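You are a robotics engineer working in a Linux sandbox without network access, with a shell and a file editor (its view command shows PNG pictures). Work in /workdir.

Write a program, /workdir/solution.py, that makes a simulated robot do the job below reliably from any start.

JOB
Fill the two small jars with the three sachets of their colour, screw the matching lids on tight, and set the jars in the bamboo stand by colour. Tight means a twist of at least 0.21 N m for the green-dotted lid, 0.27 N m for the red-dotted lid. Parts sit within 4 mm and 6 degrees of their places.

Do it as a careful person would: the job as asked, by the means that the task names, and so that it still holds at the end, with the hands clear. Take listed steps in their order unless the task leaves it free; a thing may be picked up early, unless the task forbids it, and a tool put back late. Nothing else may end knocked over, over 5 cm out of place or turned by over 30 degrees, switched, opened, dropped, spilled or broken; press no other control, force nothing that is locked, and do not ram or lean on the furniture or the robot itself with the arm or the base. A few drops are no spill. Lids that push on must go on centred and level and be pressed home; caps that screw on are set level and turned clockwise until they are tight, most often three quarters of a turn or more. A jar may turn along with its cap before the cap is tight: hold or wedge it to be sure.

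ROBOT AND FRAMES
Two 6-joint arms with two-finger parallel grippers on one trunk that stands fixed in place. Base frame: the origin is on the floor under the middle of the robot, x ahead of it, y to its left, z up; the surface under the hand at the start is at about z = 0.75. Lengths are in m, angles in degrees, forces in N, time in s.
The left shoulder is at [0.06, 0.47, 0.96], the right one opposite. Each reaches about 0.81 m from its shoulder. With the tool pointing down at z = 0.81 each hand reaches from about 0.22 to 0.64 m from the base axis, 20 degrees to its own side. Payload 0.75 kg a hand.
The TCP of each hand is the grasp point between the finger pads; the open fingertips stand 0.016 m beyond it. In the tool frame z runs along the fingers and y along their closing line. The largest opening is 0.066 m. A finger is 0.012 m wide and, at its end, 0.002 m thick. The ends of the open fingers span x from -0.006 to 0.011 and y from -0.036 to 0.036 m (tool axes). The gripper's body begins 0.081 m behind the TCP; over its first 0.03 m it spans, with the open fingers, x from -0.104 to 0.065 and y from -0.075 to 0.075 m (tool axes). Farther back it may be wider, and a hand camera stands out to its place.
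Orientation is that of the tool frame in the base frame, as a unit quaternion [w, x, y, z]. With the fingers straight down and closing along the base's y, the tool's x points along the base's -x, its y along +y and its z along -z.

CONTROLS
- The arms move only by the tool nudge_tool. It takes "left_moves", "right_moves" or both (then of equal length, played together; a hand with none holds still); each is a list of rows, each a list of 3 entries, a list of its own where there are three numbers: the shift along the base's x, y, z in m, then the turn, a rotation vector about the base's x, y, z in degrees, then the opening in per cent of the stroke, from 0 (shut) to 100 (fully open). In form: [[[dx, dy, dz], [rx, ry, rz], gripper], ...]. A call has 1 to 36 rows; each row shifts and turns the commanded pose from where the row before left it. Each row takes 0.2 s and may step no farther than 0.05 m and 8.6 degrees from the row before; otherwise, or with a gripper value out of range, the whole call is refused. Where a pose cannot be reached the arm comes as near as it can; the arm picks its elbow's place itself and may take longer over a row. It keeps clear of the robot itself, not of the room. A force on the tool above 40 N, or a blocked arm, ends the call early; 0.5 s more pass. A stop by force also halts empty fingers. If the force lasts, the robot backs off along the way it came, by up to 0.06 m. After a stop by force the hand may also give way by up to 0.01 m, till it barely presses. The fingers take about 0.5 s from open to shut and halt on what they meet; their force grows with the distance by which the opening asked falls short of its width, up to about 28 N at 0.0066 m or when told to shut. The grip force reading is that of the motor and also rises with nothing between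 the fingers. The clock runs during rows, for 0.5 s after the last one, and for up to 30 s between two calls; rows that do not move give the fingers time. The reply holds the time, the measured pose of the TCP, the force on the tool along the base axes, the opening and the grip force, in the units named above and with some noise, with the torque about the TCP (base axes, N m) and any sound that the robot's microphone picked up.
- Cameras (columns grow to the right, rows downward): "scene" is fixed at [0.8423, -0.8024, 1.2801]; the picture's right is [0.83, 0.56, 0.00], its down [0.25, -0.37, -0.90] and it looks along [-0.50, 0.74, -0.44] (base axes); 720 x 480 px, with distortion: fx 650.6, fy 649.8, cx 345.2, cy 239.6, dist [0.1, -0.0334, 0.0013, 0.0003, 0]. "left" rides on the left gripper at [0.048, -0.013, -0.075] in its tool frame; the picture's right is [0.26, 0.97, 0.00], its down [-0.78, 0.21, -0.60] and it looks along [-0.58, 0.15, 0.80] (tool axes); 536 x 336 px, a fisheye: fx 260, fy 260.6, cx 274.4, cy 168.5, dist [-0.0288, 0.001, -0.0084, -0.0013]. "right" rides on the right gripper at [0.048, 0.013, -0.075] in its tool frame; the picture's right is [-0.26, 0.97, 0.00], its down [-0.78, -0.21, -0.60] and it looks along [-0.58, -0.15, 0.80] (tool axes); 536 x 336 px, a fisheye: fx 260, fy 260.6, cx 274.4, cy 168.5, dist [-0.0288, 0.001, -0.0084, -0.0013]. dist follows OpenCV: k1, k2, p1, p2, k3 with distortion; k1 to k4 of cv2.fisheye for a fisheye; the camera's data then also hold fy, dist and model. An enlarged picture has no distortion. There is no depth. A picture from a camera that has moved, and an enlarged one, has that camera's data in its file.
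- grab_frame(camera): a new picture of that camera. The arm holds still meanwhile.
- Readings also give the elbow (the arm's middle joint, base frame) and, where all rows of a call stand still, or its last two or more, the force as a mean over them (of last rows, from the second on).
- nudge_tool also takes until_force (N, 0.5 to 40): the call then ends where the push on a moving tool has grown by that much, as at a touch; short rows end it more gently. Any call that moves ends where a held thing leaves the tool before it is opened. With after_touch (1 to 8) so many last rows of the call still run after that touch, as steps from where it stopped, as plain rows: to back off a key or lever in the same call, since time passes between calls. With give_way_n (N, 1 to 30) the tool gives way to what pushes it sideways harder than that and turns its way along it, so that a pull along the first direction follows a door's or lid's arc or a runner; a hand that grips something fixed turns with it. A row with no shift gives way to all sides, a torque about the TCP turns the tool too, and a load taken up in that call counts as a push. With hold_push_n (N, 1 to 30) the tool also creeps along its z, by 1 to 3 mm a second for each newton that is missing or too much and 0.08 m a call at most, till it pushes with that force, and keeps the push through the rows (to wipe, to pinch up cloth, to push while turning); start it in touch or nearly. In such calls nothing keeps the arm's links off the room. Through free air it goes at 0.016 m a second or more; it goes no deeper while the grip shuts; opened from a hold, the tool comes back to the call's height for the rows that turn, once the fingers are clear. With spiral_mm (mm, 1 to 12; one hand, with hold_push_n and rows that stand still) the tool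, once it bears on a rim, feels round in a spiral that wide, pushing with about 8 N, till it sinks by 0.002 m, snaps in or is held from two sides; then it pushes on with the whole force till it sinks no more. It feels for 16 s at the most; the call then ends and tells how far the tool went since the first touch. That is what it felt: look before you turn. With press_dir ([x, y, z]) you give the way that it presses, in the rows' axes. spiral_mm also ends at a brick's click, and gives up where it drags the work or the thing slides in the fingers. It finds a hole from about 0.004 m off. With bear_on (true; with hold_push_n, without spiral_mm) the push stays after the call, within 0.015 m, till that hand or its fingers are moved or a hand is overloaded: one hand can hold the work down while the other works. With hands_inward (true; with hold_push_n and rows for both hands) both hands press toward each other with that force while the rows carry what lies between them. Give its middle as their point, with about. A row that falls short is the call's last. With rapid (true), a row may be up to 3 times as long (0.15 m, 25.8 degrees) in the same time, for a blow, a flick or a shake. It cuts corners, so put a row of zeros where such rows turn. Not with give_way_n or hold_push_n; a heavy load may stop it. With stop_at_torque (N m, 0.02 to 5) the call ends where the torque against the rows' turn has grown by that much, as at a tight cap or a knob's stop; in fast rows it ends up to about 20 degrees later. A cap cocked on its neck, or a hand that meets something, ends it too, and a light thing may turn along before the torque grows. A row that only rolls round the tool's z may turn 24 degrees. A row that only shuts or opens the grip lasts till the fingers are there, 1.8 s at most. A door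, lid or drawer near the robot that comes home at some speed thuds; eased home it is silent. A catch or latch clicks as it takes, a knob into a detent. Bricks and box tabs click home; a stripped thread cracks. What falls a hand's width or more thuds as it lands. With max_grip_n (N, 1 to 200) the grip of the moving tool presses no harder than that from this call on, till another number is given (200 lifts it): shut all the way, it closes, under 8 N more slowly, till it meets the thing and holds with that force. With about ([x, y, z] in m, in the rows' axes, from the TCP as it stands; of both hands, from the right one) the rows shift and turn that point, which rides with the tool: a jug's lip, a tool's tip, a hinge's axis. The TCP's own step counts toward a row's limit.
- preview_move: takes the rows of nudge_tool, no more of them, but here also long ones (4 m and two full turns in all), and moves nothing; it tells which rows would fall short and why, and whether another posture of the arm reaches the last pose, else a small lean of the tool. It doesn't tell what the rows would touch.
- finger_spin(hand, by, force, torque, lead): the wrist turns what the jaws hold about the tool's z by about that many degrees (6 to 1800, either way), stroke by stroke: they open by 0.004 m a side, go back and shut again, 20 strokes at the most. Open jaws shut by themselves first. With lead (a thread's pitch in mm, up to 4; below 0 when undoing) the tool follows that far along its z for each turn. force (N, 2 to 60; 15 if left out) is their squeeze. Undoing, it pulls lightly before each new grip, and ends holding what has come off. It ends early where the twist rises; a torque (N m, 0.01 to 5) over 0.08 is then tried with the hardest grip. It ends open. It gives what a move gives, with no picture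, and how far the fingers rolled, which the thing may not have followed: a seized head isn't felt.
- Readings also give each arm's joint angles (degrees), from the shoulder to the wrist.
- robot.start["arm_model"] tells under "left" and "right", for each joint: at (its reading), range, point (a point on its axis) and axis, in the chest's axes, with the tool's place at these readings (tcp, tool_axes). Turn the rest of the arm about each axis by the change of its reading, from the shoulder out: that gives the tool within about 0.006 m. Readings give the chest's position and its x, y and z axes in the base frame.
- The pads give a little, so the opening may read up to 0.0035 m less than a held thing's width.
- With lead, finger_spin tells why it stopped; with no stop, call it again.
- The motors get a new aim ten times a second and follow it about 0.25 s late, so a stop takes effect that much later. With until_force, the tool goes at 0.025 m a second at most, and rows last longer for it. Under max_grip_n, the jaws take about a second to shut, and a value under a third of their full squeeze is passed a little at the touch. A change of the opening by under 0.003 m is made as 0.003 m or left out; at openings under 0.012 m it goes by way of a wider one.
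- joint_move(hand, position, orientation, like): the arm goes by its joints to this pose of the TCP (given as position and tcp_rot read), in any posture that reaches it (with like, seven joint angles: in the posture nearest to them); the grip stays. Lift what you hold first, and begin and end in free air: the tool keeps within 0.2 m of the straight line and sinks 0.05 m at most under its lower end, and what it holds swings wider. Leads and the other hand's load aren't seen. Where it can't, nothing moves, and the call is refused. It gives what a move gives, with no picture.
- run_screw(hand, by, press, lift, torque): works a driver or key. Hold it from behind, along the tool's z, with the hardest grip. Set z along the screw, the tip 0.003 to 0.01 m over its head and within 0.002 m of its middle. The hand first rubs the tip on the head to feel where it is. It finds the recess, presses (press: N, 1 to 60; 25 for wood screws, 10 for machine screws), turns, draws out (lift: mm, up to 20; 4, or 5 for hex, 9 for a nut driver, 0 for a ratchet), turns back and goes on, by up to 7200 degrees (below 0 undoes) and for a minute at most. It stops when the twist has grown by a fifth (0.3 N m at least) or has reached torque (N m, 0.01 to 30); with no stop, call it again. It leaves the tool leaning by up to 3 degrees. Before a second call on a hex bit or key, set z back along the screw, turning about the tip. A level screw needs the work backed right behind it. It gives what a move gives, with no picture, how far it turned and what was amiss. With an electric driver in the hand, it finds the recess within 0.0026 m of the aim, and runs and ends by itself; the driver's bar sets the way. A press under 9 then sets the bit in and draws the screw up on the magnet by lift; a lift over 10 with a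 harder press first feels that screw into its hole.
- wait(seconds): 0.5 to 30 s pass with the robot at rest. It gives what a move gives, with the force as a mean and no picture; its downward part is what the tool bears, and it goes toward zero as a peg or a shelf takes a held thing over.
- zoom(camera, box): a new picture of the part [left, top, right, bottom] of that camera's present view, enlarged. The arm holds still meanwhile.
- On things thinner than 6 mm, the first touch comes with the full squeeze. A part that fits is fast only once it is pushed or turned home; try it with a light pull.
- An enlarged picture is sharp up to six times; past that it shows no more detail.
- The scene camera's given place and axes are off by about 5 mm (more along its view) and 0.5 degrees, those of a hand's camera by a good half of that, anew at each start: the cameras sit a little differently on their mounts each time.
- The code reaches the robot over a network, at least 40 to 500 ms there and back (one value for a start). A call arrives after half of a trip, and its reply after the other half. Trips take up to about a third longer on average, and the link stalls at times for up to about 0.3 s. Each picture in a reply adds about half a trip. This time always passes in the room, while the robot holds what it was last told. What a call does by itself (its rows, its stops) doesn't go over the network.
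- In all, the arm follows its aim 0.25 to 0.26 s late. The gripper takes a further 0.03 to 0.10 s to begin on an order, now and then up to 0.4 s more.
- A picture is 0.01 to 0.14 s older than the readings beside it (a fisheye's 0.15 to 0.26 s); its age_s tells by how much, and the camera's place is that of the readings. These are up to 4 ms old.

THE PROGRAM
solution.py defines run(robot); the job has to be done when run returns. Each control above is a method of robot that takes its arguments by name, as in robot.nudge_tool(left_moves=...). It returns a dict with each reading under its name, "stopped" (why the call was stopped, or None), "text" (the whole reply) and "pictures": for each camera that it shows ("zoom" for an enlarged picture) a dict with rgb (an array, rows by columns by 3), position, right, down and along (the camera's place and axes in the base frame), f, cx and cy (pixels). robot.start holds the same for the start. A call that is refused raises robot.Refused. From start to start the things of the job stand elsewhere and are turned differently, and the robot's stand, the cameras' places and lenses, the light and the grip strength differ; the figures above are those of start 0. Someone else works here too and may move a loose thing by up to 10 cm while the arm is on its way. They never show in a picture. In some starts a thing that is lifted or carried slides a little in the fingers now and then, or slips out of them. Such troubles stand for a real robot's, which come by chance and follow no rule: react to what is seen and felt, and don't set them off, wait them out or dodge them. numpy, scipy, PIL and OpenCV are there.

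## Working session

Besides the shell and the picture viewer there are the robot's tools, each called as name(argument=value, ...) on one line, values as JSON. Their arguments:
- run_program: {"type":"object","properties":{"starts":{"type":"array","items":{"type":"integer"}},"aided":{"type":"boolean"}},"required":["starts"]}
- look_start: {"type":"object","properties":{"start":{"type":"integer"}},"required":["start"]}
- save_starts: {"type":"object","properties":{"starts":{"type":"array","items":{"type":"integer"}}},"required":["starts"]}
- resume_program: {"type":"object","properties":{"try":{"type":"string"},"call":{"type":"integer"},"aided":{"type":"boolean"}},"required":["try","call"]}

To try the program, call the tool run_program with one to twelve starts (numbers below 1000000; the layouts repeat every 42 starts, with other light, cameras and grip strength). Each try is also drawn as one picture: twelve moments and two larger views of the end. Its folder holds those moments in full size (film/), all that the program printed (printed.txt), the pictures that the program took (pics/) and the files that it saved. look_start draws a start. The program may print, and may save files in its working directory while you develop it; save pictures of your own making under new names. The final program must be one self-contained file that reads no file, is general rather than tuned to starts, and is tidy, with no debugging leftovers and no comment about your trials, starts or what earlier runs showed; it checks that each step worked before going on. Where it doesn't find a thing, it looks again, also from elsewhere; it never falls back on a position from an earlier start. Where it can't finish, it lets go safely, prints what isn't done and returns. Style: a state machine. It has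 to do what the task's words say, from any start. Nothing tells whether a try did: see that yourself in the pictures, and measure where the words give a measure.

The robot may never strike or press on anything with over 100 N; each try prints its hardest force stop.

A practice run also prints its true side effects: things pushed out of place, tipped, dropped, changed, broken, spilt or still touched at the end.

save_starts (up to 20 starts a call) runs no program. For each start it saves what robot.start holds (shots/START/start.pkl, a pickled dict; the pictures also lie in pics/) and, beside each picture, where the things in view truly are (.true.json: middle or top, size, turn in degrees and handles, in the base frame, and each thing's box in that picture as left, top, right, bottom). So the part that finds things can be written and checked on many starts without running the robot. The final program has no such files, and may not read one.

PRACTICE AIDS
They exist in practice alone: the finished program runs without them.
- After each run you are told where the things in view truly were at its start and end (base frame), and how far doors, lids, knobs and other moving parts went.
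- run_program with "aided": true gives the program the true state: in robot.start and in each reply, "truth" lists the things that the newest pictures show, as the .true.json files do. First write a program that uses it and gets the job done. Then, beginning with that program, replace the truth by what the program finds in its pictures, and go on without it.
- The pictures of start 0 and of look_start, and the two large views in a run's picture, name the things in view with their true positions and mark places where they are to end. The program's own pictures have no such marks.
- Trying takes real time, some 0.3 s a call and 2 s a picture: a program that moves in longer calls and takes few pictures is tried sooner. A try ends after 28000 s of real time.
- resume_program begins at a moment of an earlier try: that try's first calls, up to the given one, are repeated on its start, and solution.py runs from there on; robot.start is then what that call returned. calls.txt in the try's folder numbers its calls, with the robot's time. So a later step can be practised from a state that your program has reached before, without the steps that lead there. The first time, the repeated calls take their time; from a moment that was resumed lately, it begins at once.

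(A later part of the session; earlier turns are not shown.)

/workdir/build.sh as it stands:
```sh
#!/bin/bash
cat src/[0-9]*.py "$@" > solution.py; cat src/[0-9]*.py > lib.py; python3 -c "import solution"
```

```bash
cd /workdir && cat src/50_plans.py src/55_scout.py
```

```text
# ---------------------------------------------------------------- plans

def side_grip(height, pitch):
    """The tool's pose in the frame of a jar that it holds from the side."""
    return frame((-0.006, 0, height), tool_axes(0, pitch * DEG))


LEVEL_GRIPS = [(0, side_grip(0.085, 84)), (0.6, side_grip(0.092, 84))]
ANY_GRIPS = LEVEL_GRIPS + [(4, side_grip(0.09, 70)), (8, side_grip(0.09, 55))]
LID_GRIP = frame(Z * 0.0205, tool_axes(0))
SACHET_GRIPS = [frame(Z * 0.11, tool_axes(0, pitch * DEG)) for pitch in (30, 22, 38, 14, 46)]
SACHET_OPENING = 0.024

# While it is filled the jar leans away from the right hand, so that the sachets stack on its lower wall.
# A station is a frame at the jar's foot: x along the sachets' width, y toward that wall, z along the jar.
STATION_LEAN, STATION_TO_JAR = 24 * DEG, turn(Z * 110 * DEG)


class Planner:
    """Chooses ways, grips and places that keep the arms clear of the room and of their own limits."""

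    TABLE_TOP = (Body(box((0.2, -0.8, TABLE - 0.1), (1.0, 0.8, TABLE))), frame())
    LOOKOUTS = ((0.3, 40, -5), (0.3, 55, 20), (0.24, 15, -10), (0.24, 15, 20), (0.3, 70, 0), (0.36, 55, 35))

    def __init__(self, scene):
        self.scene, self.table, self.troubled = scene, None, []
        self.left, self.right = scene.arms

    def room(self, *left_out):
        return self.scene.solids(*self.scene.arms, *left_out)

    def clutter(self, solids):
        return self.table.cost(solids) if self.table else 0.0

    def pose_costs(self, arm, tools, room, opening, load=()):
        """The costs of taking up these tool poses, more where something went wrong. load lists solids in the tool's frame."""
        yield 3 * sum(length(difference(tool, pose) * np.repeat((20, 6), 3)) < 1 for tool in tools for pose in self.troubled)
        postures = [arm.joints_for(tool) for tool in tools]
        yield sum(arm.strain(q) for q in postures)
        for q, tool in zip(postures, tools):
            solids = arm.solids(q, opening) + [(body, tool @ held) for body, held in load]
            yield self.clutter(solids)
            yield sum(crowding(min(gap(solid, other) for solid in solids)) for other in room)

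    def route(self, arm, goal):
        """Joint angles, one a row, that lead through free air to a pose: up, across and down.

        A jar is kept upright and low, and goes round things rather than over them.
        """
        start, room = arm.pose, self.scene.solids(arm) + [self.TABLE_TOP]
        load = [(thing.body, thing.held) for thing in self.scene.held_by(arm)]
        jars = [thing for thing in self.scene.held_by(arm) if isinstance(thing, Jar)]

        def moving(q):
            solids = arm.solids(q)
            return solids + [(body, solids[0][1] @ held) for body, held in load]

        def gaps(solids):
            return np.array([min(gap(solid, other, 0.025) for solid in solids) for other in room])

        def lean(tool):
            return sum((np.cross(Z, (tool @ jar.held)[:3, 2]) for jar in jars), np.zeros(3))

        def rows(height, across, detour, righting):
            path = [arm.joints]
            over_start, over_goal = (stepped(pose, np.r_[Z * max(0, height - pose[2, 3]), -righting * lean(pose)])
                                     for pose in (start, goal))
            path += arm.line(path[-1], over_start) if righting or height > start[2, 3] else []
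            halfway = shifted(stepped(over_start, difference(over_goal, over_start) / 2), detour)
            for pose in [halfway] * bool(detour.any()) + [over_goal]:
                path += across(path[-1], pose)
            return np.array(path + (arm.line(path[-1], goal) if righting or height > goal[2, 3] else []))

        def costs(option):
            yield (30 if jars else 6) * (option[0] - heights[0]) + 0.5 * (option[1] == arm.arc) + 6 * length(option[2])
            yield 4 * (is_leaning - option[3])
            path = rows(*option)
            yield 0.01 * len(path) + 50 * (length(path[-1] - arm.joints_for(goal)) > DEG)
            yield max(0, max(map(arm.strain, path)) - strain_at_ends)
            yield UNFIT * any(tilt(arm.tool_at(q) @ jar.held) > 45 * DEG for jar in jars for q in path)
            worst = np.zeros(len(room) + 1)
            for solids in map(moving, np.concatenate([path[1:], (path[1:] + path[:-1]) / 2])):
                now = [crowding(margin) * (margin < allowed) for margin, allowed in zip(gaps(solids), at_ends)]
                now = np.maximum(worst, now + [self.clutter(solids) - clutter_at_ends])
                yield (now - worst).sum()
                worst = now

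        ends = moving(arm.joints), moving(arm.joints_for(goal))
        at_ends = np.minimum(gaps(ends[0]), np.maximum(gaps(ends[1]), 3 * MM)) - MM
        clutter_at_ends = max(map(self.clutter, ends))
        strain_at_ends = min(max(arm.strain(arm.joints), arm.strain(arm.joints_for(goal))), UNFIT / 2)
        is_caught = load and gaps(ends[0][2:]).min() < MM
        heights = (start[2, 3] + 0.025 if is_caught else min(start[2, 3], goal[2, 3])) + np.arange(0, 0.32, 0.03)
        options = list(itertools.product(heights, (arm.line, arm.arc), [Z * 0]))
        ways = (heights[:4], [arm.line]) if jars else (heights[::3], [arm.line, arm.arc])
        options += itertools.product(*ways, [*ring(6) * 0.07, *ring(8) * 0.14])
        is_leaning = int(max(length(lean(start)), length(lean(goal))) > 8 * DEG)
        best, _ = cheapest([(*option, righting) for option in options for righting in range(is_leaning + 1)], costs)
        require(best, f"the {arm.side} arm has no free way")
        return list(rows(*best)[1:])

    @staticmethod
    def raised(arm, reach, inward, pitch):
        yaw = np.sign(arm.shoulder[1]) * -inward * DEG
        return frame(arm.shoulder + level(yaw) * reach + Z * 0.06, tool_axes(yaw, pitch * DEG))

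    def rest(self, arm):
        """A pose out of the other arm's way."""
        return self.raised(arm, 0.24, 45, 0)

    def lookouts(self, arm):
        """Poses from which a hand's camera overlooks its side of the table."""
        return [self.raised(arm, *lookout) for lookout in self.LOOKOUTS]

    def viewpoint(self, arm, point, distance, yaw, pitch, slant):
        """The tool pose that has a point in view at a slant to the fingers, or None if it isn't free."""
        axes = tool_axes(yaw, pitch)
        ray = axes @ (-np.sin(slant), 0, np.cos(slant))
        tool = frame(point - ray * distance - axes @ (arm.mount[:3, 3] * (1, 0, 1)), axes)
        load = [(thing.body, thing.held) for thing in self.scene.held_by(arm)]
        return tool if sum(self.pose_costs(arm, [tool], self.scene.solids(arm), arm.opening, load)) < 2 else None

    def side_hold(self, arm, place, room, grips):
        """The best tool pose for holding a jar at a place from the side, and its cost."""
        def tool(aside, grip):
            return frame(place[:3, 3], rot(Z * (arm.bearing(place[:3, 3]) + aside))) @ grip[1]

        def costs(option):
            yield option[1][0] + (option[0] / (35 * DEG)) ** 2
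            hold = tool(*option)
            yield arm.wobble(hold)
            yield from self.pose_costs(arm, [hold, backed(hold), shifted(backed(hold), Z * 0.08)], room, STROKE)

        best, cost = cheapest(itertools.product(np.arange(-70, 71, 7) * DEG, grips), costs)
        return best and tool(*best), cost

    def lid_hold(self, lid, room):
        """The best tool pose for picking up a lid, and its cost."""
        def tool(aside):
            return on_table(lid.at(0), self.right.bearing(lid.at(0)) + aside) @ LID_GRIP

        def costs(aside):
            yield (aside / (120 * DEG)) ** 2
            yield from self.pose_costs(self.right, [tool(aside), backed(tool(aside), 0.06)], room, STROKE)

        best, cost = cheapest(np.arange(-150, 151, 15) * DEG, costs)
        return None if best is None else tool(best), cost

    def wound_back(self, point):
        """A lid's pose at a point from which the right wrist can turn it farthest clockwise."""
        return frame(point, rot(Z * (self.right.bearing(point) + 150 * DEG)))

    def sachet_hold(self, sachet):
        """The tool pose for taking a sachet from the rack, with the hand on its own side."""
        flipped = sachet.pose[:3, 0] @ level(self.left.bearing(sachet.at(0))) < 0
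        pose = sachet.pose @ turn(Z * np.pi * flipped)

        def cost(grip):
            tools = [shifted(pose @ grip, Z * lift) for lift in (0, 0.14)]
            return self.left.wobble(tools[0]) / 4 + sum(self.pose_costs(self.left, tools, [], SACHET_OPENING))

        return pose @ min(SACHET_GRIPS, key=cost)

    @staticmethod
    def jar_view(grip):
        """Where in a station the left hand holds its sachet while its camera looks at the jar."""
        return np.array([-max(0.055, 0.26 * np.tan(np.pi - tilt(grip)) - 0.07), 0, 0.165])

    def station(self, jar):
        """Where the right hand holds a jar for the left one to fill it."""
        room = self.room()
        picks = [self.sachet_hold(sachet) for sachet in self.scene.held_by(self.scene.rack) if sachet.colour == jar.colour]
        grips = [grip for grip in SACHET_GRIPS if any(abs(tilt(grip) - tilt(pick)) < 3 * DEG for pick in picks)] or SACHET_GRIPS[:1]
        picking = [solid for pick in picks for lift in (0, 0.07, 0.14)
                   for solid in self.left.solids(self.left.joints_for(shifted(pick, Z * lift)), SACHET_OPENING)]

        def pose(x, y, height, yaw):
            return frame((x, y, TABLE + height), rot(Z * yaw) @ rot(-X * STATION_LEAN))

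        def costs(option):
            yield 12 * option[2] + ((option[3] + 40 * DEG) / (40 * DEG)) ** 2 + 3 * abs(option[1] + 0.06)
            station = pose(*option)
            hold = station @ STATION_TO_JAR @ inverse(jar.held)
            fills = [station @ foot @ grip for grip in grips for foot in (
                frame(Z * 0.045), frame(Z * 0.134), frame(Z * 0.17, rot(-Y * 15 * DEG)), frame(self.jar_view(grip)))]
            holding = self.right.solids(self.right.joints_for(hold)) + [(jar.body, station)]
            yield 2 * (self.table.room_at(station[:3, 3]) < Jar.RADIUS) + 3 * (self.right.joints_for(hold)[4] > 0)
            yield 2 * self.left.wobble(fills[1]) + max(map(self.left.wobble, fills[2::4])) / 2 + self.right.wobble(hold) / 4
            yield from self.pose_costs(self.right, [hold], room, None, [(jar.body, jar.held)])
            yield from self.pose_costs(self.left, fills, room + holding[:2], SACHET_OPENING)
            yield 2 * crowding(min(gap(solid, other) for solid in holding for other in picking) - 0.01) if picks else 0

        options = grid(np.arange(0.27, 0.5, 0.04), np.arange(-0.22, 0.1, 0.04), (0.028, 0.06, 0.15),
                       np.arange(-55, 21, 15) * DEG)
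        best, _ = cheapest(options, costs)
        require(best is not None, "there is no room for filling the " + jar.name)
        return pose(*best)

    def places(self, jar, costs, *left_out):
        """The best place on the bare table to set a jar down, and its cost. costs(place, room) rates one."""
        room = self.room(jar, *left_out)
        points = grid(np.arange(0.24, 0.7, 0.015), np.arange(-0.6, 0.2, 0.015))

        def all_costs(place):
            yield crowding(2 * (self.table.room_at(place[:3, 3]) - Jar.RADIUS))
            rating = costs(place, room)
            yield next(rating)
            yield sum(crowding(1.5 * gap((jar.body, place), other)) for other in room)
            yield from rating
            yield self.side_hold(self.right, place, room, [(0, inverse(jar.held))] if jar.holder else LEVEL_GRIPS)[1]

        return cheapest(map(on_table, points[self.table.room_at(points) > Jar.RADIUS]), all_costs)

    def capping_costs(self, jar, place, room):
        """The costs of screwing a jar's lid on at a place, with the left hand steadying the jar."""
        turning = frame(place[:3, 3] + Z * (Jar.LID_SET + 0.04), tool_axes(self.right.bearing(place[:3, 3])))
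        reaching = frame(place[:3, 3], rot(Z * self.left.bearing(place[:3, 3]))) @ LEVEL_GRIPS[0][1]
        yield (sum(arm.strain(arm.joints_for(tool)) for arm, tool in ((self.right, turning), (self.left, reaching)))
               + self.right.wobble(shifted(turning, -Z * 0.02)))
        hold, cost = self.side_hold(self.left, place, room, LEVEL_GRIPS)
        yield cost
        lid = self.scene.lids[jar.colour]
        if not lid.holder:
            steadying = self.left.solids(self.left.joints_for(hold), 2 * Jar.RADIUS) + [(jar.body, place)]
            yield self.lid_hold(lid, [solid for solid in room if solid[0] is not Lid.body or apart(solid[1], lid.pose) > MM] + steadying)[1]

    def capping_place(self, jar, *left_out):
        return self.places(jar, functools.partial(self.capping_costs, jar), *left_out)

    def parking_place(self, jar):
        """A place where a jar is in nobody's way."""
        scene = self.scene
        lids = [lid for lid in scene.lids.values() if not lid.holder]
        others = [other for other in scene.jars.values() if other is not jar and not other.holder]

        def costs(place, room):
            crowded = [apart(place, lid.pose) - 0.065 for lid in lids]
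            crowded += [apart(place, scene.stand.well(colour)) - 0.06 for colour in COLOURS]
            yield (sum(crowding(margin / 2.5) for margin in crowded)
                   + 25 * max(0, 0.92 - length(place[:2, 3] - self.left.shoulder[:2])))
            for other in others:
                room = self.room(jar, other) + [(jar.body, place)]
                yield self.side_hold(self.right, other.pose, room, ANY_GRIPS)[1]

        return self.places(jar, costs)

    def way_down(self, jar):
        """The nearest tool pose at which a badly held jar can be let go: on the bare table and nearly upright."""
        room, lean = self.room(jar), min(tilt(jar.pose), 8 * DEG)
        axes = rot(unit(np.cross(jar.pose[:3, 2], Z)) * (tilt(jar.pose) - lean)) @ jar.pose[:3, :3]

        def place(x, y, yaw):
            return frame(on_table(jar.at(0))[:3, 3] + (x, y, Jar.RADIUS * lean), rot(Z * yaw) @ axes)

        def costs(option):
            yield 2 * option.any() + length(option * (30, 30, 3))
            foot = place(*option)
            yield 2 * (self.table.room_at(foot[:3, 3]) < Jar.RADIUS) + 30 * (self.table.room_at(foot[:3, 3]) < -0.02)
            yield sum(crowding(2 * gap((jar.body, foot), other) + 0.005) for other in room)
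            tool = foot @ inverse(jar.held)
            yield from self.pose_costs(self.right, [tool, backed(tool)], room, STROKE)

        line = np.arange(-8, 9) * 0.02
        best, _ = cheapest(grid(line, line, np.arange(-2, 3) * 25 * DEG), costs)
        return (jar.taken_from if best is None else place(*best)) @ inverse(jar.held)

    def easiest(self, jars):
        return min(jars, key=lambda jar: self.side_hold(self.right, jar.pose, self.room(jar), LEVEL_GRIPS)[1])

    def next_to_cap(self, jars):
        """The jar to go on with, and whether it can be capped where it stands or has to be moved."""
        ready, cost = cheapest(jars, lambda jar: self.capping_costs(jar, jar.pose, self.room(jar)))
        if cost < 20:
            return ready, True
        jar = self.easiest(jars)
        other, = set(self.scene.jars.values()) - {jar}
        moved = self.capping_place(jar)[1]
        cleared = self.capping_place(jar, other)[1] + 12 if moved > 12 else UNFIT
        if ready and cost < min(moved, cleared) + 12:
            return ready, True
        return jar if moved <= cleared else other, False

    def grips_for_well(self, jar, room):
        """The grips that a jar may be taken or held with, each with the cost of setting it in its well."""
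        grips = [(0, inverse(jar.held))] if jar.holder else ANY_GRIPS
        return [(self.side_hold(self.right, self.scene.stand.well(jar.colour), room, [grip])[1], grip[1]) for grip in grips]

    def next_to_stand(self, jars):
        """The jar to begin with, so that neither is in the way of the other."""
        def costs(order):
            yield 6 * (not order[0].holder)
            poses = {jar: jar.pose for jar in self.scene.jars.values()}
            for jar in order:
                room = self.room(*poses) + [(other.body, pose) for other, pose in poses.items() if other is not jar]
                poses[jar], grips = self.scene.stand.well(jar.colour), self.grips_for_well(jar, room)
                yield grips[0][0] if jar.holder else self.side_hold(self.right, jar.pose, room, grips)[1]

        order, _ = cheapest(itertools.permutations(jars), costs)
        return order[0] if order else None


# ---------------------------------------------------------------- looking about

class Scout:
    """Takes the hand cameras about to find the things and to keep track of them."""

    # A view is (how far the hand is turned outward, its pitch, the distance, the angle between the fingers and the ray).
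    VIEWS = ((0, 5, 0.30, 14), (45, 15, 0.29, 14), (-25, 15, 0.29, 14), (0, 35, 0.30, 14), (25, -10, 0.27, 14),
             (40, 35, 0.30, 14), (-20, -10, 0.27, 14), (0, 50, 0.30, 14), (70, 10, 0.29, 14), (15, 25, 0.38, 14),
             (15, 55, 0.4, 14))

    def __init__(self, scene, plan):
        self.scene, self.plan = scene, plan
        self.wide_views, self.knows_fingers, self.searches = [], set(), dict.fromkeys(scene.arms, 0)

    def travel(self, arm, goal):
        if arm.miss(goal) > 3 * MM:
            arm.follow(self.plan.route(arm, goal))

    def withdraw(self, arm):
        self.travel(arm, self.plan.rest(arm))

    def look(self, arm):
        picture = arm.look()
        self.wide_views.append((arm, picture))
        if arm not in self.knows_fingers and arm.grip > 99 and self.scene.sight_fingertips(arm):
            self.knows_fingers.add(arm)
        return picture

    def look_round(self, arm, point, count, views=VIEWS):
        """Take a hand's camera to one free viewpoint of a point after another."""
        for aside, pitch, distance, slant in views:
            yaw = arm.bearing(point) + np.sign(arm.shoulder[1]) * aside * DEG
            tool = self.plan.viewpoint(arm, point, distance, yaw, pitch * DEG, slant * DEG)
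            if count and tool is not None and tool[2, 3] > TABLE + 0.16:
                self.travel(arm, tool)
                count -= 1
                yield

    def search(self, arm, things):
        """Look over the table from one lookout after another till the things are found."""
        for lookout in np.roll(self.plan.lookouts(arm), -self.searches[arm], 0):
            if not any(thing.is_missed for thing in things):
                break
            self.travel(arm, lookout)
            picture = self.look(arm)
            for thing in things:
                if thing.is_missed and thing.found:
                    self.scene.sight(arm, thing, 0.012)
            for thing in things:
                if thing.is_missed:
                    picture.pose = arm.camera_at(picture.joints)
                    self.scene.discover(arm, picture, thing)
        self.searches[arm] += 1

    def check(self, arm, thing, times=1):
        """Measure a thing from good viewpoints, and tell whether it is still about where it was."""
        thing.is_missed = True
        for _ in self.look_round(arm, thing.at(thing.eye_level), times + 2):
            times -= self.scene.sight(arm, thing, 0.012)
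            if not times:
                break
        return not thing.is_missed

    def finds_in_hand(self, arm, thing):
        """Measure a thing that a hand still feels. If a jar has slid out of that hand's view, the other hand looks."""
        scene, (other,) = self.scene, set(self.scene.arms) - {arm}
        is_seen = thing.fits(arm) and scene.track(arm, thing)
        if is_seen or not isinstance(thing, Jar):
            return is_seen
        scene.put(thing, arm, thing.held @ frame(Z * (inverse(thing.held)[2, 3] - Jar.NECK)), scene.GRIPPED * 6)
        views = self.look_round(other, thing.at(thing.eye_level), 5, sorted(self.VIEWS, key=lambda view: -view[1]))
        return any(scene.sight(other, thing, 0.045, 0.2) for _ in views)

    def finds_in_pocket(self, arm, sachet):
        """Whether a sachet that has got away from the fingers is back in its pocket."""
        last_known, votes = sachet.pose, np.zeros(3)
        self.scene.put_in_pocket(sachet)
        for _ in self.look_round(arm, sachet.at(0.08), 3):
            votes += self.scene.colour_votes(arm, arm.look(), sachet)
        is_there = votes[COLOURS.index(sachet.colour)] > 0.35 * votes[2]
        if not is_there:
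            self.scene.put_down(sachet, last_known)
        return is_there

    def calibrate(self, arm, things):
        """Find some things and see them from several sides, which reveals the errors of an arm's readings."""
        scene = self.scene
        scene.mistrust(arm)
        self.knows_fingers.discard(arm)
        for thing in things:
            if thing.found and not thing.holder:
                scene.loosen(thing, scene.STANDING)
        self.search(arm, things)
        things, sightings, scene.surprises = [thing for thing in things if thing.found], 0, 0
        require(things, f"the {arm.side} camera finds nothing")
        for _ in self.look_round(arm, np.mean([thing.at(0.02) for thing in things[:3]], 0), 5):
            self.look(arm)
            if scene.stand.found and not scene.sight(arm, scene.stand, 0.025):
                scene.sight(arm, scene.stand, 0.07)
            sightings += sum(scene.sight(arm, thing, 0.025) for thing in things if thing is not scene.stand)
        require(sightings > 2 and scene.surprises < 2, f"the {arm.side} camera's pictures don't agree")

    def read_colours(self, arm):
        """Tell the sachets' colours from the arm's wide pictures."""
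        votes = np.zeros((len(self.scene.sachets), 3))
        for _, picture in [view for view in self.wide_views if view[0] is arm][-5:]:
            picture.pose = arm.camera_at(picture.joints)
            votes += [self.scene.colour_votes(arm, picture, sachet) for sachet in self.scene.sachets]
        greenness = (votes[:, 0] - votes[:, 1]) / (votes[:, 2] + 0.01)
        require(np.sum(greenness > 0.1) == np.sum(greenness < -0.1) == 3, "the sachets' colours aren't plain")
        for sachet, value in zip(self.scene.sachets, greenness):
            sachet.colour = "green" if value > 0 else "red"
```

```bash
cd /workdir && cat src/60_job.py
```

```text
# ---------------------------------------------------------------- the job

class Job:
    """A state machine: each state does one step, checks it and returns the next state."""

    MOST_STEPS, MOST_TROUBLES = 200, 14

    # How far toward the jar's lower wall the first, second and third sachet go, in its mouth and farther down.
    STACKING = ((-0.001, 0.004), (-0.003, 0.001), (-0.0065, -0.007))

    # A sachet goes in corner first. Its way, as (shift along its width, height of its foot, lean in degrees):
    WAY_IN = ((0.003, 0.137, -15), (-0.003, 0.131, -15), (-0.002, 0.124, -12), (0, 0.110, 0))

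    def __init__(self, robot):
        self.robot, self.scene = robot, Scene(robot)
        self.plan = Planner(self.scene)
        self.scout = Scout(self.scene, self.plan)
        self.left, self.right = self.scene.arms
        self.jars = list(self.scene.jars.values())
        self.jar = self.sachet = None
        self.tight, self.troubles, self.is_surveyed = set(), 0, False

    def run(self):
        state = self.survey
        for _ in range(self.MOST_STEPS):
            try:
                state = state()
            except (Trouble, self.robot.Refused) as trouble:
                print(f"{state.__name__}: {trouble}")
                self.troubles += 1
                self.plan.troubled += [arm.pose for arm in self.scene.arms]
                state = self.recover if self.troubles < self.MOST_TROUBLES else None
            if state is None:
                break
        self.finish()

    # -- what is left to do

    @property
    def lid(self):
        return self.scene.lids[self.jar.colour]

    def sachets_for(self, jar):
        return [sachet for sachet in self.scene.sachets if sachet.colour in (jar.colour, None) and sachet.holder is not jar]

    def unfilled(self):
        return [jar for jar in self.jars if self.sachets_for(jar)]

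    def uncapped(self):
        return [jar for jar in self.jars if jar not in self.tight]

    def unplaced(self):
        return [jar for jar in self.jars if jar.holder is not self.scene.stand]

    # -- steps that several states share

    def reach_round(self, arm, thing, tool, distance=0.045):
        """Bring the open fingers round a thing, after a last look at it from close by."""
        expected = thing.at(tool[2, 3] - thing.at(0)[2])
        height = tool[2, 3] - thing.at(0)[2]
        self.scout.travel(arm, backed(tool, distance))
        require(self.scene.track(arm, thing), f"the {thing.name} isn't where it was")
        tool = shifted(tool, thing.at(height) - expected)
        arm.settle(backed(tool, distance), 1.5 * MM)
        arm.settle(tool)

    def shut_on(self, arm, thing):
        arm.set_grip(0, thing.grip_force)
        require(thing.fits(arm), f"the {arm.side} hand hasn't got the {thing.name}")

    def check_hold(self, arm, thing):
        require(thing.fits(arm) and self.scene.track(arm, thing), f"the {thing.name} has slipped out")
        require(self.sits_well(thing), f"the {thing.name} has slid in the fingers")

    @staticmethod
    def sits_well(thing):
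        tool = inverse(thing.held)
        return not isinstance(thing, Jar) or tool[2, 3] < 0.104 and length(tool[:2, 3]) < 0.014 and tilt(tool) > 86 * DEG

    def sticks_out(self, low, high):
        """Whether the right camera sees a sachet in the middle of the held jar's mouth, between two heights."""
        points = grid(np.linspace(-0.011, 0.011, 7), [0], np.linspace(low, high, 9))
        station = self.jar.pose @ inverse(STATION_TO_JAR)
        return self.scene.colour_share(self.right, self.jar.colour, apply(station, points)) > 0.22

    def leave_jar(self, height=0.22):
        """Draw the left hand back along the jar's axis."""
        rise = height - (inverse(self.jar.pose) @ self.left.pose)[2, 3]
        self.left.move(shifted(self.left.pose, self.jar.pose[:3, 2] * max(rise, 0)), touching=True)

    def let_go(self, arm):
        """Open a shut hand and back it off the way it points."""
        if arm.grip == 0:
            arm.set_grip(STROKE if arm is self.right or arm.opening > SACHET_OPENING else SACHET_OPENING)
            for thing in self.scene.held_by(arm):
                self.scene.put_down(thing, thing.pose)
            arm.move(backed(arm.pose, 0.05), touching=True)

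    def put_back(self, arm):
        """Set down what a hand holds, a jar near by and other things where they were taken from, and let go."""
        for thing in self.scene.held_by(arm):
            tool = self.plan.way_down(thing) if isinstance(thing, Jar) else thing.taken_from @ inverse(thing.held)
            if apart(thing.pose, tool @ thing.held) > 0.008:
                over = shifted(tool, Z * (0.055 if isinstance(thing, Sachet) else 0.015))
                self.scout.travel(arm, over)
                arm.settle(over, 1.5 * MM)
            arm.move(shifted(tool, -Z * 3 * MM), speed=0.03, touching=True)
        self.let_go(arm)

    def carry(self, goal):
        """Take the jar to a pose in short legs, so that it isn't dragged far if it slides down."""
        right, jar, path = self.right, self.jar, None
        while path is None or path:
            held = jar.held
            path = path or self.plan.route(right, goal @ inverse(held))
            leg = path[:1] + list(itertools.takewhile(lambda q: apart(right.tool_at(q), right.pose) < 0.075, path[1:]))
            right.follow(leg)
            self.check_hold(right, jar)
            path = path[len(leg):] if length(difference(jar.held, held)[:3]) < 6 * MM else None

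    def seat(self, thing, entry, depth, play):
        """Lower a held thing through a pose. If it lands on a rim, lift it and try where it's likeliest to fit."""
        right, line = self.right, np.arange(-5, 5.1, 0.5) * MM
        offsets = grid(line, line, [0])
        odds, fits = np.exp(-(length(offsets) / (2 * MM)) ** 2 / 2), length(offsets[:, None] - offsets) < play
        for _ in range(8):
            right.dip(shifted(entry, offsets[(fits @ odds).argmax()]) @ inverse(thing.held), depth)
            beside = offsets - (thing.at(0) - entry[:3, 3]) * (1, 1, 0)
            self.check_hold(right, thing)
            height, is_level = thing.at(0)[2] - entry[2, 3], tilt(thing.pose) < 4 * DEG
            if height < -3 * MM and is_level:
                return
            odds[length(beside) < play] *= 0.1
            if isinstance(thing, Lid) and not is_level:
                odds[beside @ thing.pose[:3, 2] > 0] *= 0.2
            right.move(shifted(right.pose, Z * (0.012 - height)), touching=True)
            self.check_hold(right, thing)
        raise Trouble(f"the {thing.name} doesn't go into its place")

    def lid_sits_level(self):
        """Measure a lid that has been set on its jar."""
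        scene = self.scene
        scene.put(self.lid, self.jar, frame(Z * Jar.LID_SET), scene.ON_NECK)
        if not scene.track(self.right, self.lid) or apart(self.lid.pose, self.jar.pose) > 0.015:
            scene.put_down(self.lid, self.lid.pose)
            raise Trouble(f"the {self.lid.name} isn't on its jar")
        return tilt(self.lid.pose) < 4 * DEG and self.lid.held[2, 3] < Jar.LID_SET + 5.5 * MM

    # -- states

    def survey(self):
        scene, scout = self.scene, self.scout
        for arm, other, things in ((self.right, self.left, scene.loose[:-1]), (self.left, self.right, [scene.rack])):
            scout.withdraw(other)
            arm.set_grip(STROKE)
            scout.calibrate(arm, things)
        if not self.plan.table:
            scout.read_colours(self.left)
            scout.search(self.left, scene.loose)
            for thing in scene.loose:
                require(thing.found, f"the {thing.name} isn't found")
            self.plan.table = TableMap(scene, scout.wide_views)
        self.is_surveyed = True
        return self.find_again

    def choose_step(self):
        """Both jars are filled, then both are capped, then both go into the stand."""
        for thing in self.scene.held_by(self.right):
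            self.jar = self.scene.jars[thing.colour]
            if isinstance(thing, Lid):
                return self.steady_jar
            return self.present_jar if thing in self.unfilled() else self.put_jar
        if self.unfilled():
            waiting = [self.scene.jars[sachet.colour] for sachet in self.scene.held_by(self.left)]
            self.jar = self.plan.easiest(waiting or self.unfilled())
        elif self.uncapped():
            self.jar, ready = self.plan.next_to_cap(self.uncapped())
            if ready:
                return self.steady_jar
        elif self.unplaced():
            self.jar = self.plan.next_to_stand(self.unplaced())
        else:
            return self.inspect
        return self.take_jar

    def take_jar(self):
        right, jar = self.right, self.jar
        self.scout.withdraw(self.left)
        right.set_grip(STROKE)
        grips = LEVEL_GRIPS if self.unfilled() else ANY_GRIPS
        if not self.uncapped():
            require(self.scout.check(right, self.scene.stand), "the stand isn't where it was")
            grips = self.plan.grips_for_well(jar, self.plan.room(jar))
        tool, _ = self.plan.side_hold(right, jar.pose, self.plan.room(jar), grips)
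        require(tool is not None, f"there is no room to grip the {jar.name}")
        self.reach_round(right, jar, tool)
        self.shut_on(right, jar)
        self.scene.put_in_hand(jar, right)
        right.move(shifted(right.pose, Z * 0.025), touching=True)
        self.check_hold(right, jar)
        return self.choose_step

    def present_jar(self):
        self.carry(self.plan.station(self.jar) @ STATION_TO_JAR)
        return self.pick_sachet

    def pick_sachet(self):
        left = self.left
        for self.sachet in self.scene.held_by(left):
            return self.insert_sachet
        self.sachet = self.sachets_for(self.jar)[0]
        left.set_grip(SACHET_OPENING)
        require(self.scout.check(left, self.scene.rack), "the rack isn't where it was")
        tool = self.plan.sachet_hold(self.sachet)
        self.scout.travel(left, shifted(tool, Z * 0.04))
        left.settle(shifted(tool, Z * 0.04), 1.5 * MM)
        left.settle(tool)
        self.shut_on(left, self.sachet)
        self.scene.put_in_hand(self.sachet, left)
        left.move(shifted(left.pose, Z * 0.055), touching=True)
        require(self.sachet.fits(left), "the sachet hasn't come along")
        return self.insert_sachet

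    def insert_sachet(self):
        left, right, jar, sachet, scene = self.left, self.right, self.jar, self.sachet, self.scene
        in_mouth, farther_down = self.STACKING[3 - len(self.sachets_for(jar))]

        def tool(along, height, lean, aside=in_mouth):
            foot = frame((along, aside, height), rot(Y * lean * DEG))
            return jar.pose @ inverse(STATION_TO_JAR) @ foot @ inverse(sachet.held)

        def is_down_to(height):
            return (inverse(jar.pose) @ sachet.pose)[2, 3] < height + 5 * MM

        self.scout.travel(left, tool(self.plan.jar_view(inverse(sachet.held))[0], 0.165, 0))
        require(sachet.fits(left), "the sachet has slipped out")
        self.check_hold(right, jar)
        scene.sight(left, jar)
        for _ in range(3):
            along, _, lean = self.WAY_IN[0]
            left.move(tool(along, 0.168, lean), speed=0.12)
            require(sachet.fits(left) and scene.track(right, sachet), "the sachet isn't seen over the jar")
            left.settle(tool(along, 0.15, lean), 1.2 * MM, speed=0.04)
            left.move(*(tool(*point) for point in self.WAY_IN), speed=0.025, touching=True)
            if is_down_to(self.WAY_IN[-1][1]) and self.sticks_out(0.14, 0.17):
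                left.move(tool(0, 0.095, 0, farther_down), tool(0, 0.045, 0, farther_down), speed=0.04, touching=True)
                if is_down_to(0.045):
                    return self.release_sachet
            left.move(tool(0, 0.16, 0), touching=True)
            self.check_hold(right, jar)
        raise Trouble("the sachet doesn't go into the jar")

    def release_sachet(self):
        """Let go of a sachet in the jar. If it is wedged in the neck, push it down with the fingertips."""
        left, jar = self.left, self.jar
        left.set_grip(0.02)
        self.leave_jar()
        self.scene.put(self.sachet, jar, frame(), self.scene.FIXED)
        if self.sticks_out(0.126, 0.142):
            over = left.pose
            left.set_grip(0)
            left.move(shifted(over, jar.at(Jar.HEIGHT + 0.008) - over[:3, 3]), over, speed=0.03, touching=True)
            left.set_grip(0.02)
            require(not self.sticks_out(0.126, 0.142), f"a sachet sticks out of the {jar.name}")
        return self.pick_sachet if self.sachets_for(jar) else self.put_jar

    def put_jar(self):
        """Set the held jar where it is needed next."""
        right, jar, scene = self.right, self.jar, self.scene
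        self.scout.withdraw(self.left)
        self.check_hold(right, jar)
        place = None
        if not self.uncapped() and self.plan.next_to_stand(self.unplaced()) is jar:
            return self.stand_jar
        if not self.unfilled() and jar in self.uncapped():
            place, _ = self.plan.capping_place(jar)
        if place is None:
            place, _ = self.plan.parking_place(jar)
        require(place is not None, f"there is no room to set the {jar.name} down")
        place = self.hover(place, 0.012)
        self.lower(place)
        self.let_go(right)
        require(scene.sight(right, jar), f"the {jar.name} doesn't stand where it was put")
        return self.choose_step

    def hover(self, place, height):
        """Carry the jar to a height over a place. Gives the place, turned the way the jar faces."""
        right, jar = self.right, self.jar
        tool, _ = self.plan.side_hold(right, place, self.plan.room(jar), [(0, inverse(jar.held))])
        require(tool is not None, f"there is no room for the hand with the {jar.name}")
        place = tool @ jar.held
        self.carry(shifted(place, Z * (height + 0.01)))
        right.settle(shifted(place, Z * height) @ inverse(jar.held), 1.5 * MM)
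        return place

    def lower(self, place, beyond=0.004):
        """Lower the jar till it bears on something. Gives how high over the place that is."""
        self.right.move(shifted(place, -Z * beyond) @ inverse(self.jar.held), speed=0.025, touching=True)
        return self.jar.at(0)[2] - place[2, 3]

    def steady_jar(self):
        left, jar = self.left, self.jar
        self.scout.withdraw(self.right)
        left.set_grip(STROKE)
        tool, _ = self.plan.side_hold(left, jar.pose, self.plan.room(jar), LEVEL_GRIPS)
        require(tool is not None, f"there is no room to steady the {jar.name}")
        self.reach_round(left, jar, tool)
        self.shut_on(left, jar)
        self.scene.loosen(jar, self.scene.STANDING / 20)
        require(self.scene.sight(left, jar), f"the {jar.name} isn't seen in the hand")
        return self.set_lid if self.lid.holder is self.right else self.pick_lid

    def pick_lid(self):
        """Take the lid from the table, or grip it anew on its jar."""
        right, lid, is_seated = self.right, self.lid, False
        right.set_grip(STROKE)
        if lid.holder:
            self.scout.travel(right, backed(self.plan.wound_back(lid.at(0)) @ LID_GRIP))
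            is_seated = self.lid_sits_level()
            tool = self.plan.wound_back(lid.at(0)) @ LID_GRIP
        else:
            require(self.scout.check(right, self.jar, 2), f"the {self.jar.name} isn't seen")
            tool, _ = self.plan.lid_hold(lid, self.scene.solids(right, lid))
            require(tool is not None, f"there is no room to grip the {lid.name}")
        self.reach_round(right, lid, tool, 0.04)
        self.shut_on(right, lid)
        return self.screw_lid if is_seated else self.lift_lid

    def lift_lid(self):
        self.scene.put_in_hand(self.lid, self.right)
        self.right.move(shifted(self.right.pose, Z * 0.03), touching=True)
        self.check_hold(self.right, self.lid)
        return self.set_lid

    def set_lid(self):
        right, lid = self.right, self.lid
        entry = self.plan.wound_back(self.jar.at(Jar.HEIGHT + 0.5 * MM))
        self.scout.travel(right, shifted(entry, Z * 0.02) @ inverse(lid.held))
        self.check_hold(right, lid)
        self.seat(lid, entry, 0.0105, 1.3 * MM)
        is_askew = tilt(lid.held) < 177 * DEG
        self.scene.put(lid, self.jar, frame(Z * Jar.LID_SET), self.scene.ON_NECK)
        if is_askew:
            self.let_go(right)
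        return self.pick_lid if is_askew else self.screw_lid

    def screw_lid(self):
        """Turn the lid stroke by stroke till it is tight. If it gets cocked, undo the stroke and set it anew."""
        right, jar, lid, scene = self.right, self.jar, self.lid, self.scene
        for _ in range(4):
            is_tight = self.twist_stroke(Lid.TIGHT[jar.colour])
            right.send([right.at_rest(right.joints)])
            if not self.lid_sits_level():
                right.follow(right.roll_to(-165 * DEG), touching=True)
                return self.lift_lid
            if is_tight:
                break
            right.set_grip(STROKE)
            right.follow(right.roll_to(-150 * DEG))
            self.shut_on(right, lid)
        else:
            raise Trouble(f"the {lid.name} doesn't get tight")
        self.tight.add(jar)
        scene.put(lid, jar, frame(Z * Jar.LID_HOME), scene.ON_NECK / 5)
        self.let_go(right)
        scene.loosen(jar, scene.STANDING / 8)
        self.let_go(self.left)
        scene.sight(self.left, jar)
        return self.choose_step

    def twist_stroke(self, needed):
        """Turn the lid as far as the wrist goes, under a light press. Tells whether it has become tight."""
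        right, running, twists = self.right, [], []
        command = shifted(right.at_rest(right.joints), -Z * 0.007)
        while right.joints[5] < 155 * DEG:
            free = np.median(running) if len(running) > 2 else 0.09
            step = (3 if twists and twists[-1] > free + 0.07 else 12) * DEG
            command = shifted(command, -Z * 0.0036 * step / (2 * np.pi)) @ turn(Z * step)
            right.send([command])
            twists.append(right.torque[2])
            running += twists[-1:] * bool(twists[-1] < 0.17)
            if any(len(twists) >= count and min(twists[-count:]) > free + needed + spare for count, spare in ((2, 0.12), (5, 0.05))):
                return True
        return False

    def stand_jar(self):
        right, jar, scene = self.right, self.jar, self.scene
        place = self.hover(scene.stand.well(jar.colour), 0.03)
        for _ in self.scout.look_round(self.left, place[:3, 3] + Z * 0.05, 3):
            if scene.shown(self.left, scene.stand)[1] > 0.3 and scene.track(self.left, scene.stand) and scene.sight(self.left, jar):
                break
        require(not scene.stand.is_missed, "the stand isn't where it was")
        place = frame(scene.stand.well(jar.colour)[:3, 3], place[:3, :3])
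        self.seat(jar, shifted(place, Z * 0.016), 0.007, 1.8 * MM)
        self.lower(place)
        scene.put(jar, scene.stand, inverse(scene.stand.pose) @ place, np.r_[MM, MM, 0.3 * MM, 0.2 * DEG, 0.2 * DEG, 0.2])
        self.let_go(right)
        require(scene.sight(right, jar), f"the {jar.name} doesn't stand in its well")
        return self.choose_step

    def inspect(self):
        """A last look at both lids, which shows whether their jars stand upright in the wells."""
        scene = self.scene
        self.scout.withdraw(self.left)
        scene.loosen(scene.stand, scene.STANDING / 2)
        for jar in self.jars:
            lid = scene.lids[jar.colour]
            is_seen = any(scene.track(self.right, lid) for _ in self.scout.look_round(self.right, lid.at(0), 3))
            if not is_seen or length(lid.at(0) - apply(scene.stand.well(jar.colour), Z * Jar.LID_HOME)) > 0.006:
                scene.put_down(jar, jar.pose)
                raise Trouble(f"the {jar.name} has left its well")
        return None

    def recover(self):
        """See what the hands still hold. After several troubles put it down and calibrate the arms anew."""
        scene = self.scene
        self.is_surveyed &= self.troubles % 5 > 0
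        for sachet in scene.held_by(self.left):
            if Jar.body.distance(apply(inverse(self.jar.pose), sachet.at(0.006))) < 0:
                if not sachet.fits(self.left):
                    return self.release_sachet
                self.leave_jar(0.27)
        for arm in (self.right, self.left):
            is_held_well = False
            for thing in scene.held_by(arm):
                if arm.opening < 0.4 * thing.width:
                    scene.put_down(thing, thing.pose)
                    thing.is_missed = True
                elif thing is self.sachet or self.scout.finds_in_hand(arm, thing):
                    is_held_well = thing.fits(arm) and self.sits_well(thing) and self.is_surveyed
            if not is_held_well:
                self.put_back(arm)
            elif isinstance(thing, Lid):
                self.scout.withdraw(arm)
        if not scene.held_by(self.right):
            for thing in scene.loose:
                thing.is_missed = not thing.holder
        return self.find_again if self.is_surveyed else self.survey

    def find_again(self):
        """Search with the empty hands for whatever has been missed."""
        scene = self.scene
        self.scout.withdraw(self.left)
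        for arm in (self.right, self.left):
            missed = [thing for thing in scene.loose if thing.is_missed and not thing.holder]
            if missed and not scene.held_by(arm):
                self.scout.search(arm, missed)
                self.scout.withdraw(arm)
        for thing in scene.loose:
            if thing.is_missed and not thing.holder:
                require(scene.held_by(self.right), f"the {thing.name} isn't found")
                self.put_back(self.right)
                return self.recover
        for sachet in scene.sachets:
            if not sachet.holder:
                require(self.scout.finds_in_pocket(self.left, sachet), "a sachet is lost")
        return self.choose_step

    def finish(self):
        """Put down whatever is still held, take the hands away and tell what isn't done."""
        steps = self.put_back, self.put_back, self.let_go, self.scout.withdraw
        for step, arm in itertools.product(steps, (self.right, self.left)):
            try:
                step(arm)
            except (Trouble, self.robot.Refused) as trouble:
                print(f"finish: {trouble}")
        for jars, what in ((self.unfilled(), "filled"), (self.uncapped(), "capped"), (self.unplaced(), "in the stand")):
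            for jar in jars:
                print(f"Not done: the {jar.name} isn't {what}.")


def run(robot):
    Job(robot).run()
```

```bash
cd /workdir && cat src/dev.py && cat allfake.sh && ./build.sh src/dev.py && (nohup bash allfake.sh - > tmp/allfake.out 2>&1 &) ; sleep 1; echo started
```

```text
# ---- development only
import pickle, sys, traceback, time
np.set_printoptions(suppress=True, linewidth=200, precision=1)
class Tap:
    def __init__(s, robot):
        s._r = robot; s.start = robot.start; s.Refused = robot.Refused; s.log = []; s.npic = 3
    def __getattr__(s, name):
        f = getattr(s._r, name)
        def g(**k):
            r = f(**k)
            s.log.append((name, k, {a: ({c: {x: y for x, y in p.items() if x != 'rgb'} for c, p in b.items()} if a == 'pictures' else b) for a, b in r.items()}))
            return r
        return g
    def save(s):
        pickle.dump(s.log, open('log.pkl', 'wb'))
        pickle.dump({k: v for k, v in s.start.items()}, open('start.pkl', 'wb'))
TAP = None
def N(): return '#%d' % len(TAP.log) if TAP else ''
def dev_run(robot, body):
    import contextlib
    global TAP
    TAP = Tap(robot)
    with open('out.txt', 'w') as f, contextlib.redirect_stdout(f):
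        try: body(TAP)
        except BaseException: traceback.print_exc(file=f); print(traceback.format_exc()[-300:], file=sys.stderr)
        finally: TAP.save()
def pz(p): return '%s y%.0f t%.1f' % (p[:3, 3] * 1000 - [0, 0, 750], heading(p[:3, 0]) / DEG, tilt(p) / DEG)
def wrap_method(cls, name):
    def deco(f):
        old = getattr(cls, name)
        setattr(cls, name, lambda self, *a, **k: f(old, self, *a, **k))
    return deco
LAST = {}
@wrap_method(Sighting, '__init__')
def _(old, self, *a, **k):
    old(self, *a, **k); LAST['s'] = self
@wrap_method(Scene, 'fit')
def _(old, self, *a, **k):
    LAST['s'] = old(self, *a, **k); return LAST['s']
@wrap_method(Scene, 'sight')
def _(old, self, arm, thing, *a, **k):
    LAST['s'] = None; before = thing.pose; r = old(self, arm, thing, *a, **k); s = LAST['s']
    if s is not None:
        print('   ', N(), 'sight', arm.side[0], thing.name, 'OK' if r else 'NO', 'cov %.2f odd %.1f' % (s.cover, getattr(s, 'oddness', -1)), 'saw', (s.pose[:3, 3] - before[:3, 3]) * 1000, 'now', pz(thing.pose), true_of(TAP.log[-1][2], thing))
        SEEN.append((len(TAP.log), arm.side, thing.name, before, s.pose, s.picture.pose, bool(r)))
    return r
SEEN = []
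@wrap_method(Scene, 'sight_fingertips')
def _(old, self, arm):
    r = old(self, arm); print('   ', N(), 'tips', arm.side, r, '%.2f' % LAST['s'].cover, arm.errors[6:9] * 1000); return r
@wrap_method(Arm, 'settle')
def _(old, self, goal, *a, **k):
    n = len(TAP.log)
    try: old(self, goal, *a, **k)
    finally:
        d = difference(self.pose, goal); print('   ', N(), 'settle', self.side[0], len(TAP.log) - n, 'calls', d[:3] * 1000, d[3:] / DEG, 'q', np.round(self.joints / DEG))
def true_of(reply, thing):
    key = {'stand': 'stand', 'rack': 'rack'}.get(thing.name) or ('sachet' if isinstance(thing, Sachet) else 'small jar' if isinstance(thing, Jar) else thing.name)
    mid = {Stand: 0.012, Rack: 0.025, Sachet: 0.06, Jar: 0.067, Lid: 0.008}[type(thing)]
    T = reply.get('truth'); T = T.get('things', T) if isinstance(T, dict) else T
    c = [t for t in T or [] if key in t['name'] and (key == 'rack' or 'rack' not in t['name']) and 'centre' in t]
    if not c: return ''
    t = min(c, key=lambda t: length(np.array(t['centre']) - thing.at(mid)))
    return 'ERR %s tilt %s/%.1f' % ((thing.at(mid) - t['centre']) * 1000, t.get('tilt'), tilt(thing.pose) / DEG)
@wrap_method(Arm, 'dip')
def _(old, self, entry, depth):
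    n = len(TAP.log); old(self, entry, depth); d = difference(self.pose, entry); print('   ', N(), 'dip', len(TAP.log) - n, 'calls', d[:3] * 1000, d[3:] / DEG, 'F', self.reading[self.side + '_force'])
@wrap_method(Job, 'sticks_out')
def _(old, self, *a):
    r = old(self, *a); print('   ', N(), 'sticks_out', a, r); return r
PEEKS = []
def traced(name):
    def f(old, self):
        print(N(), name, self.jar.name if self.jar else '', 't %.0f' % self.right.reading['time_s'], 'open %.1f %.1f' % (self.left.opening * 1000, self.right.opening * 1000), flush=True)
        STATES.append((len(TAP.log), name, pickle.dumps(snapshot(self))))
        return old(self)
    old = getattr(Job, name); g = lambda self: f(old, self); g.__name__ = name; setattr(Job, name, g)
def snapshot(job):
    sc = job.scene; M = sc.arms + sc.things
    return dict(state=sc.state, doubt=sc.doubt, things=[(t.anchor, M.index(t.holder) if t.holder else None, t.colour) for t in sc.things],
                arms=[(a.joints, a.command, a.grip, a.lag, a.lag_doubt) for a in sc.arms], jar=job.jar and job.jar.colour,
                sachet=job.sachet and sc.sachets.index(job.sachet), tight=[j.colour for j in job.tight])
STATES = []
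STATE_NAMES = 'survey choose_step take_jar present_jar pick_sachet insert_sachet release_sachet put_jar steady_jar pick_lid lift_lid set_lid screw_lid stand_jar inspect recover find_again finish'.split()
for _n in STATE_NAMES: traced(_n)
@wrap_method(Arm, 'move')
def _(old, self, *goals, **k):
    old(self, *goals, **k)
    if k.get('touching'):
        d = difference(self.pose, goals[-1]); print('   ', N(), 'touch', self.side[0], d[:3] * 1000, d[3:] / DEG, 'F', self.reading[self.side + '_force'])
@wrap_method(Job, 'twist_stroke')
def _(old, self, needed):
    n = len(TAP.log); h = self.right.pose[2, 3]
    try: return old(self, needed)
    finally: print('   ', N(), 'twist', [(round(r['right_joint angles'][-1]), r['right_wrist_torque'][2]) for _, _, r in TAP.log[n:]][-8:], 'sank %.1f' % ((h - self.right.pose[2, 3]) * 1000), 'open', self.right.opening, self.left.opening)
def dump_truth(job):
    r = job.robot.grab_frame(camera='scene'); T = r.get('truth'); T = T.get('things', T) if isinstance(T, dict) else T
    for t in T or []:
        if 'centre' in t and any(k in t['name'] for k in ('jar', 'lid', 'sachet')): print('      TRUE', t['name'][:18], np.round(np.array(t['centre']) * 1000 - [0, 0, 750]), t.get('yaw'), t.get('tilt'))
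@wrap_method(Job, 'recover')
def _(old, self):
    dump_truth(self); return old(self)
Job.recover.__name__ = 'recover'
def body(robot):
    job = Job(robot)
    try: job.run()
    finally:
        print('cpu', time.process_time(), 't', job.right.reading['time_s'])
        pickle.dump(dict(seen=SEEN, peeks=PEEKS, states=STATES, table=job.plan.table and job.plan.table.__dict__), open('survey.pkl', 'wb'))
        print('troubles', job.troubles, 'left', len(job.unfilled()), len(job.uncapped()), len(job.unplaced()), file=sys.stderr)
def run(robot): dev_run(robot, body)
export OMP_NUM_THREADS=1; python3 fake.py $1 $(seq 0 2 38) > tmp/f0.txt 2>&1 & python3 fake.py $1 $(seq 1 2 39) > tmp/f1.txt 2>&1; wait
cat tmp/f0.txt tmp/f1.txt | sort -n | sed 's/tak. put. //; s/tak. put. //; s/tak. put. sta/S/g; s/tak\(.\) put./mv\1/g' | cut -c1-170
started
```

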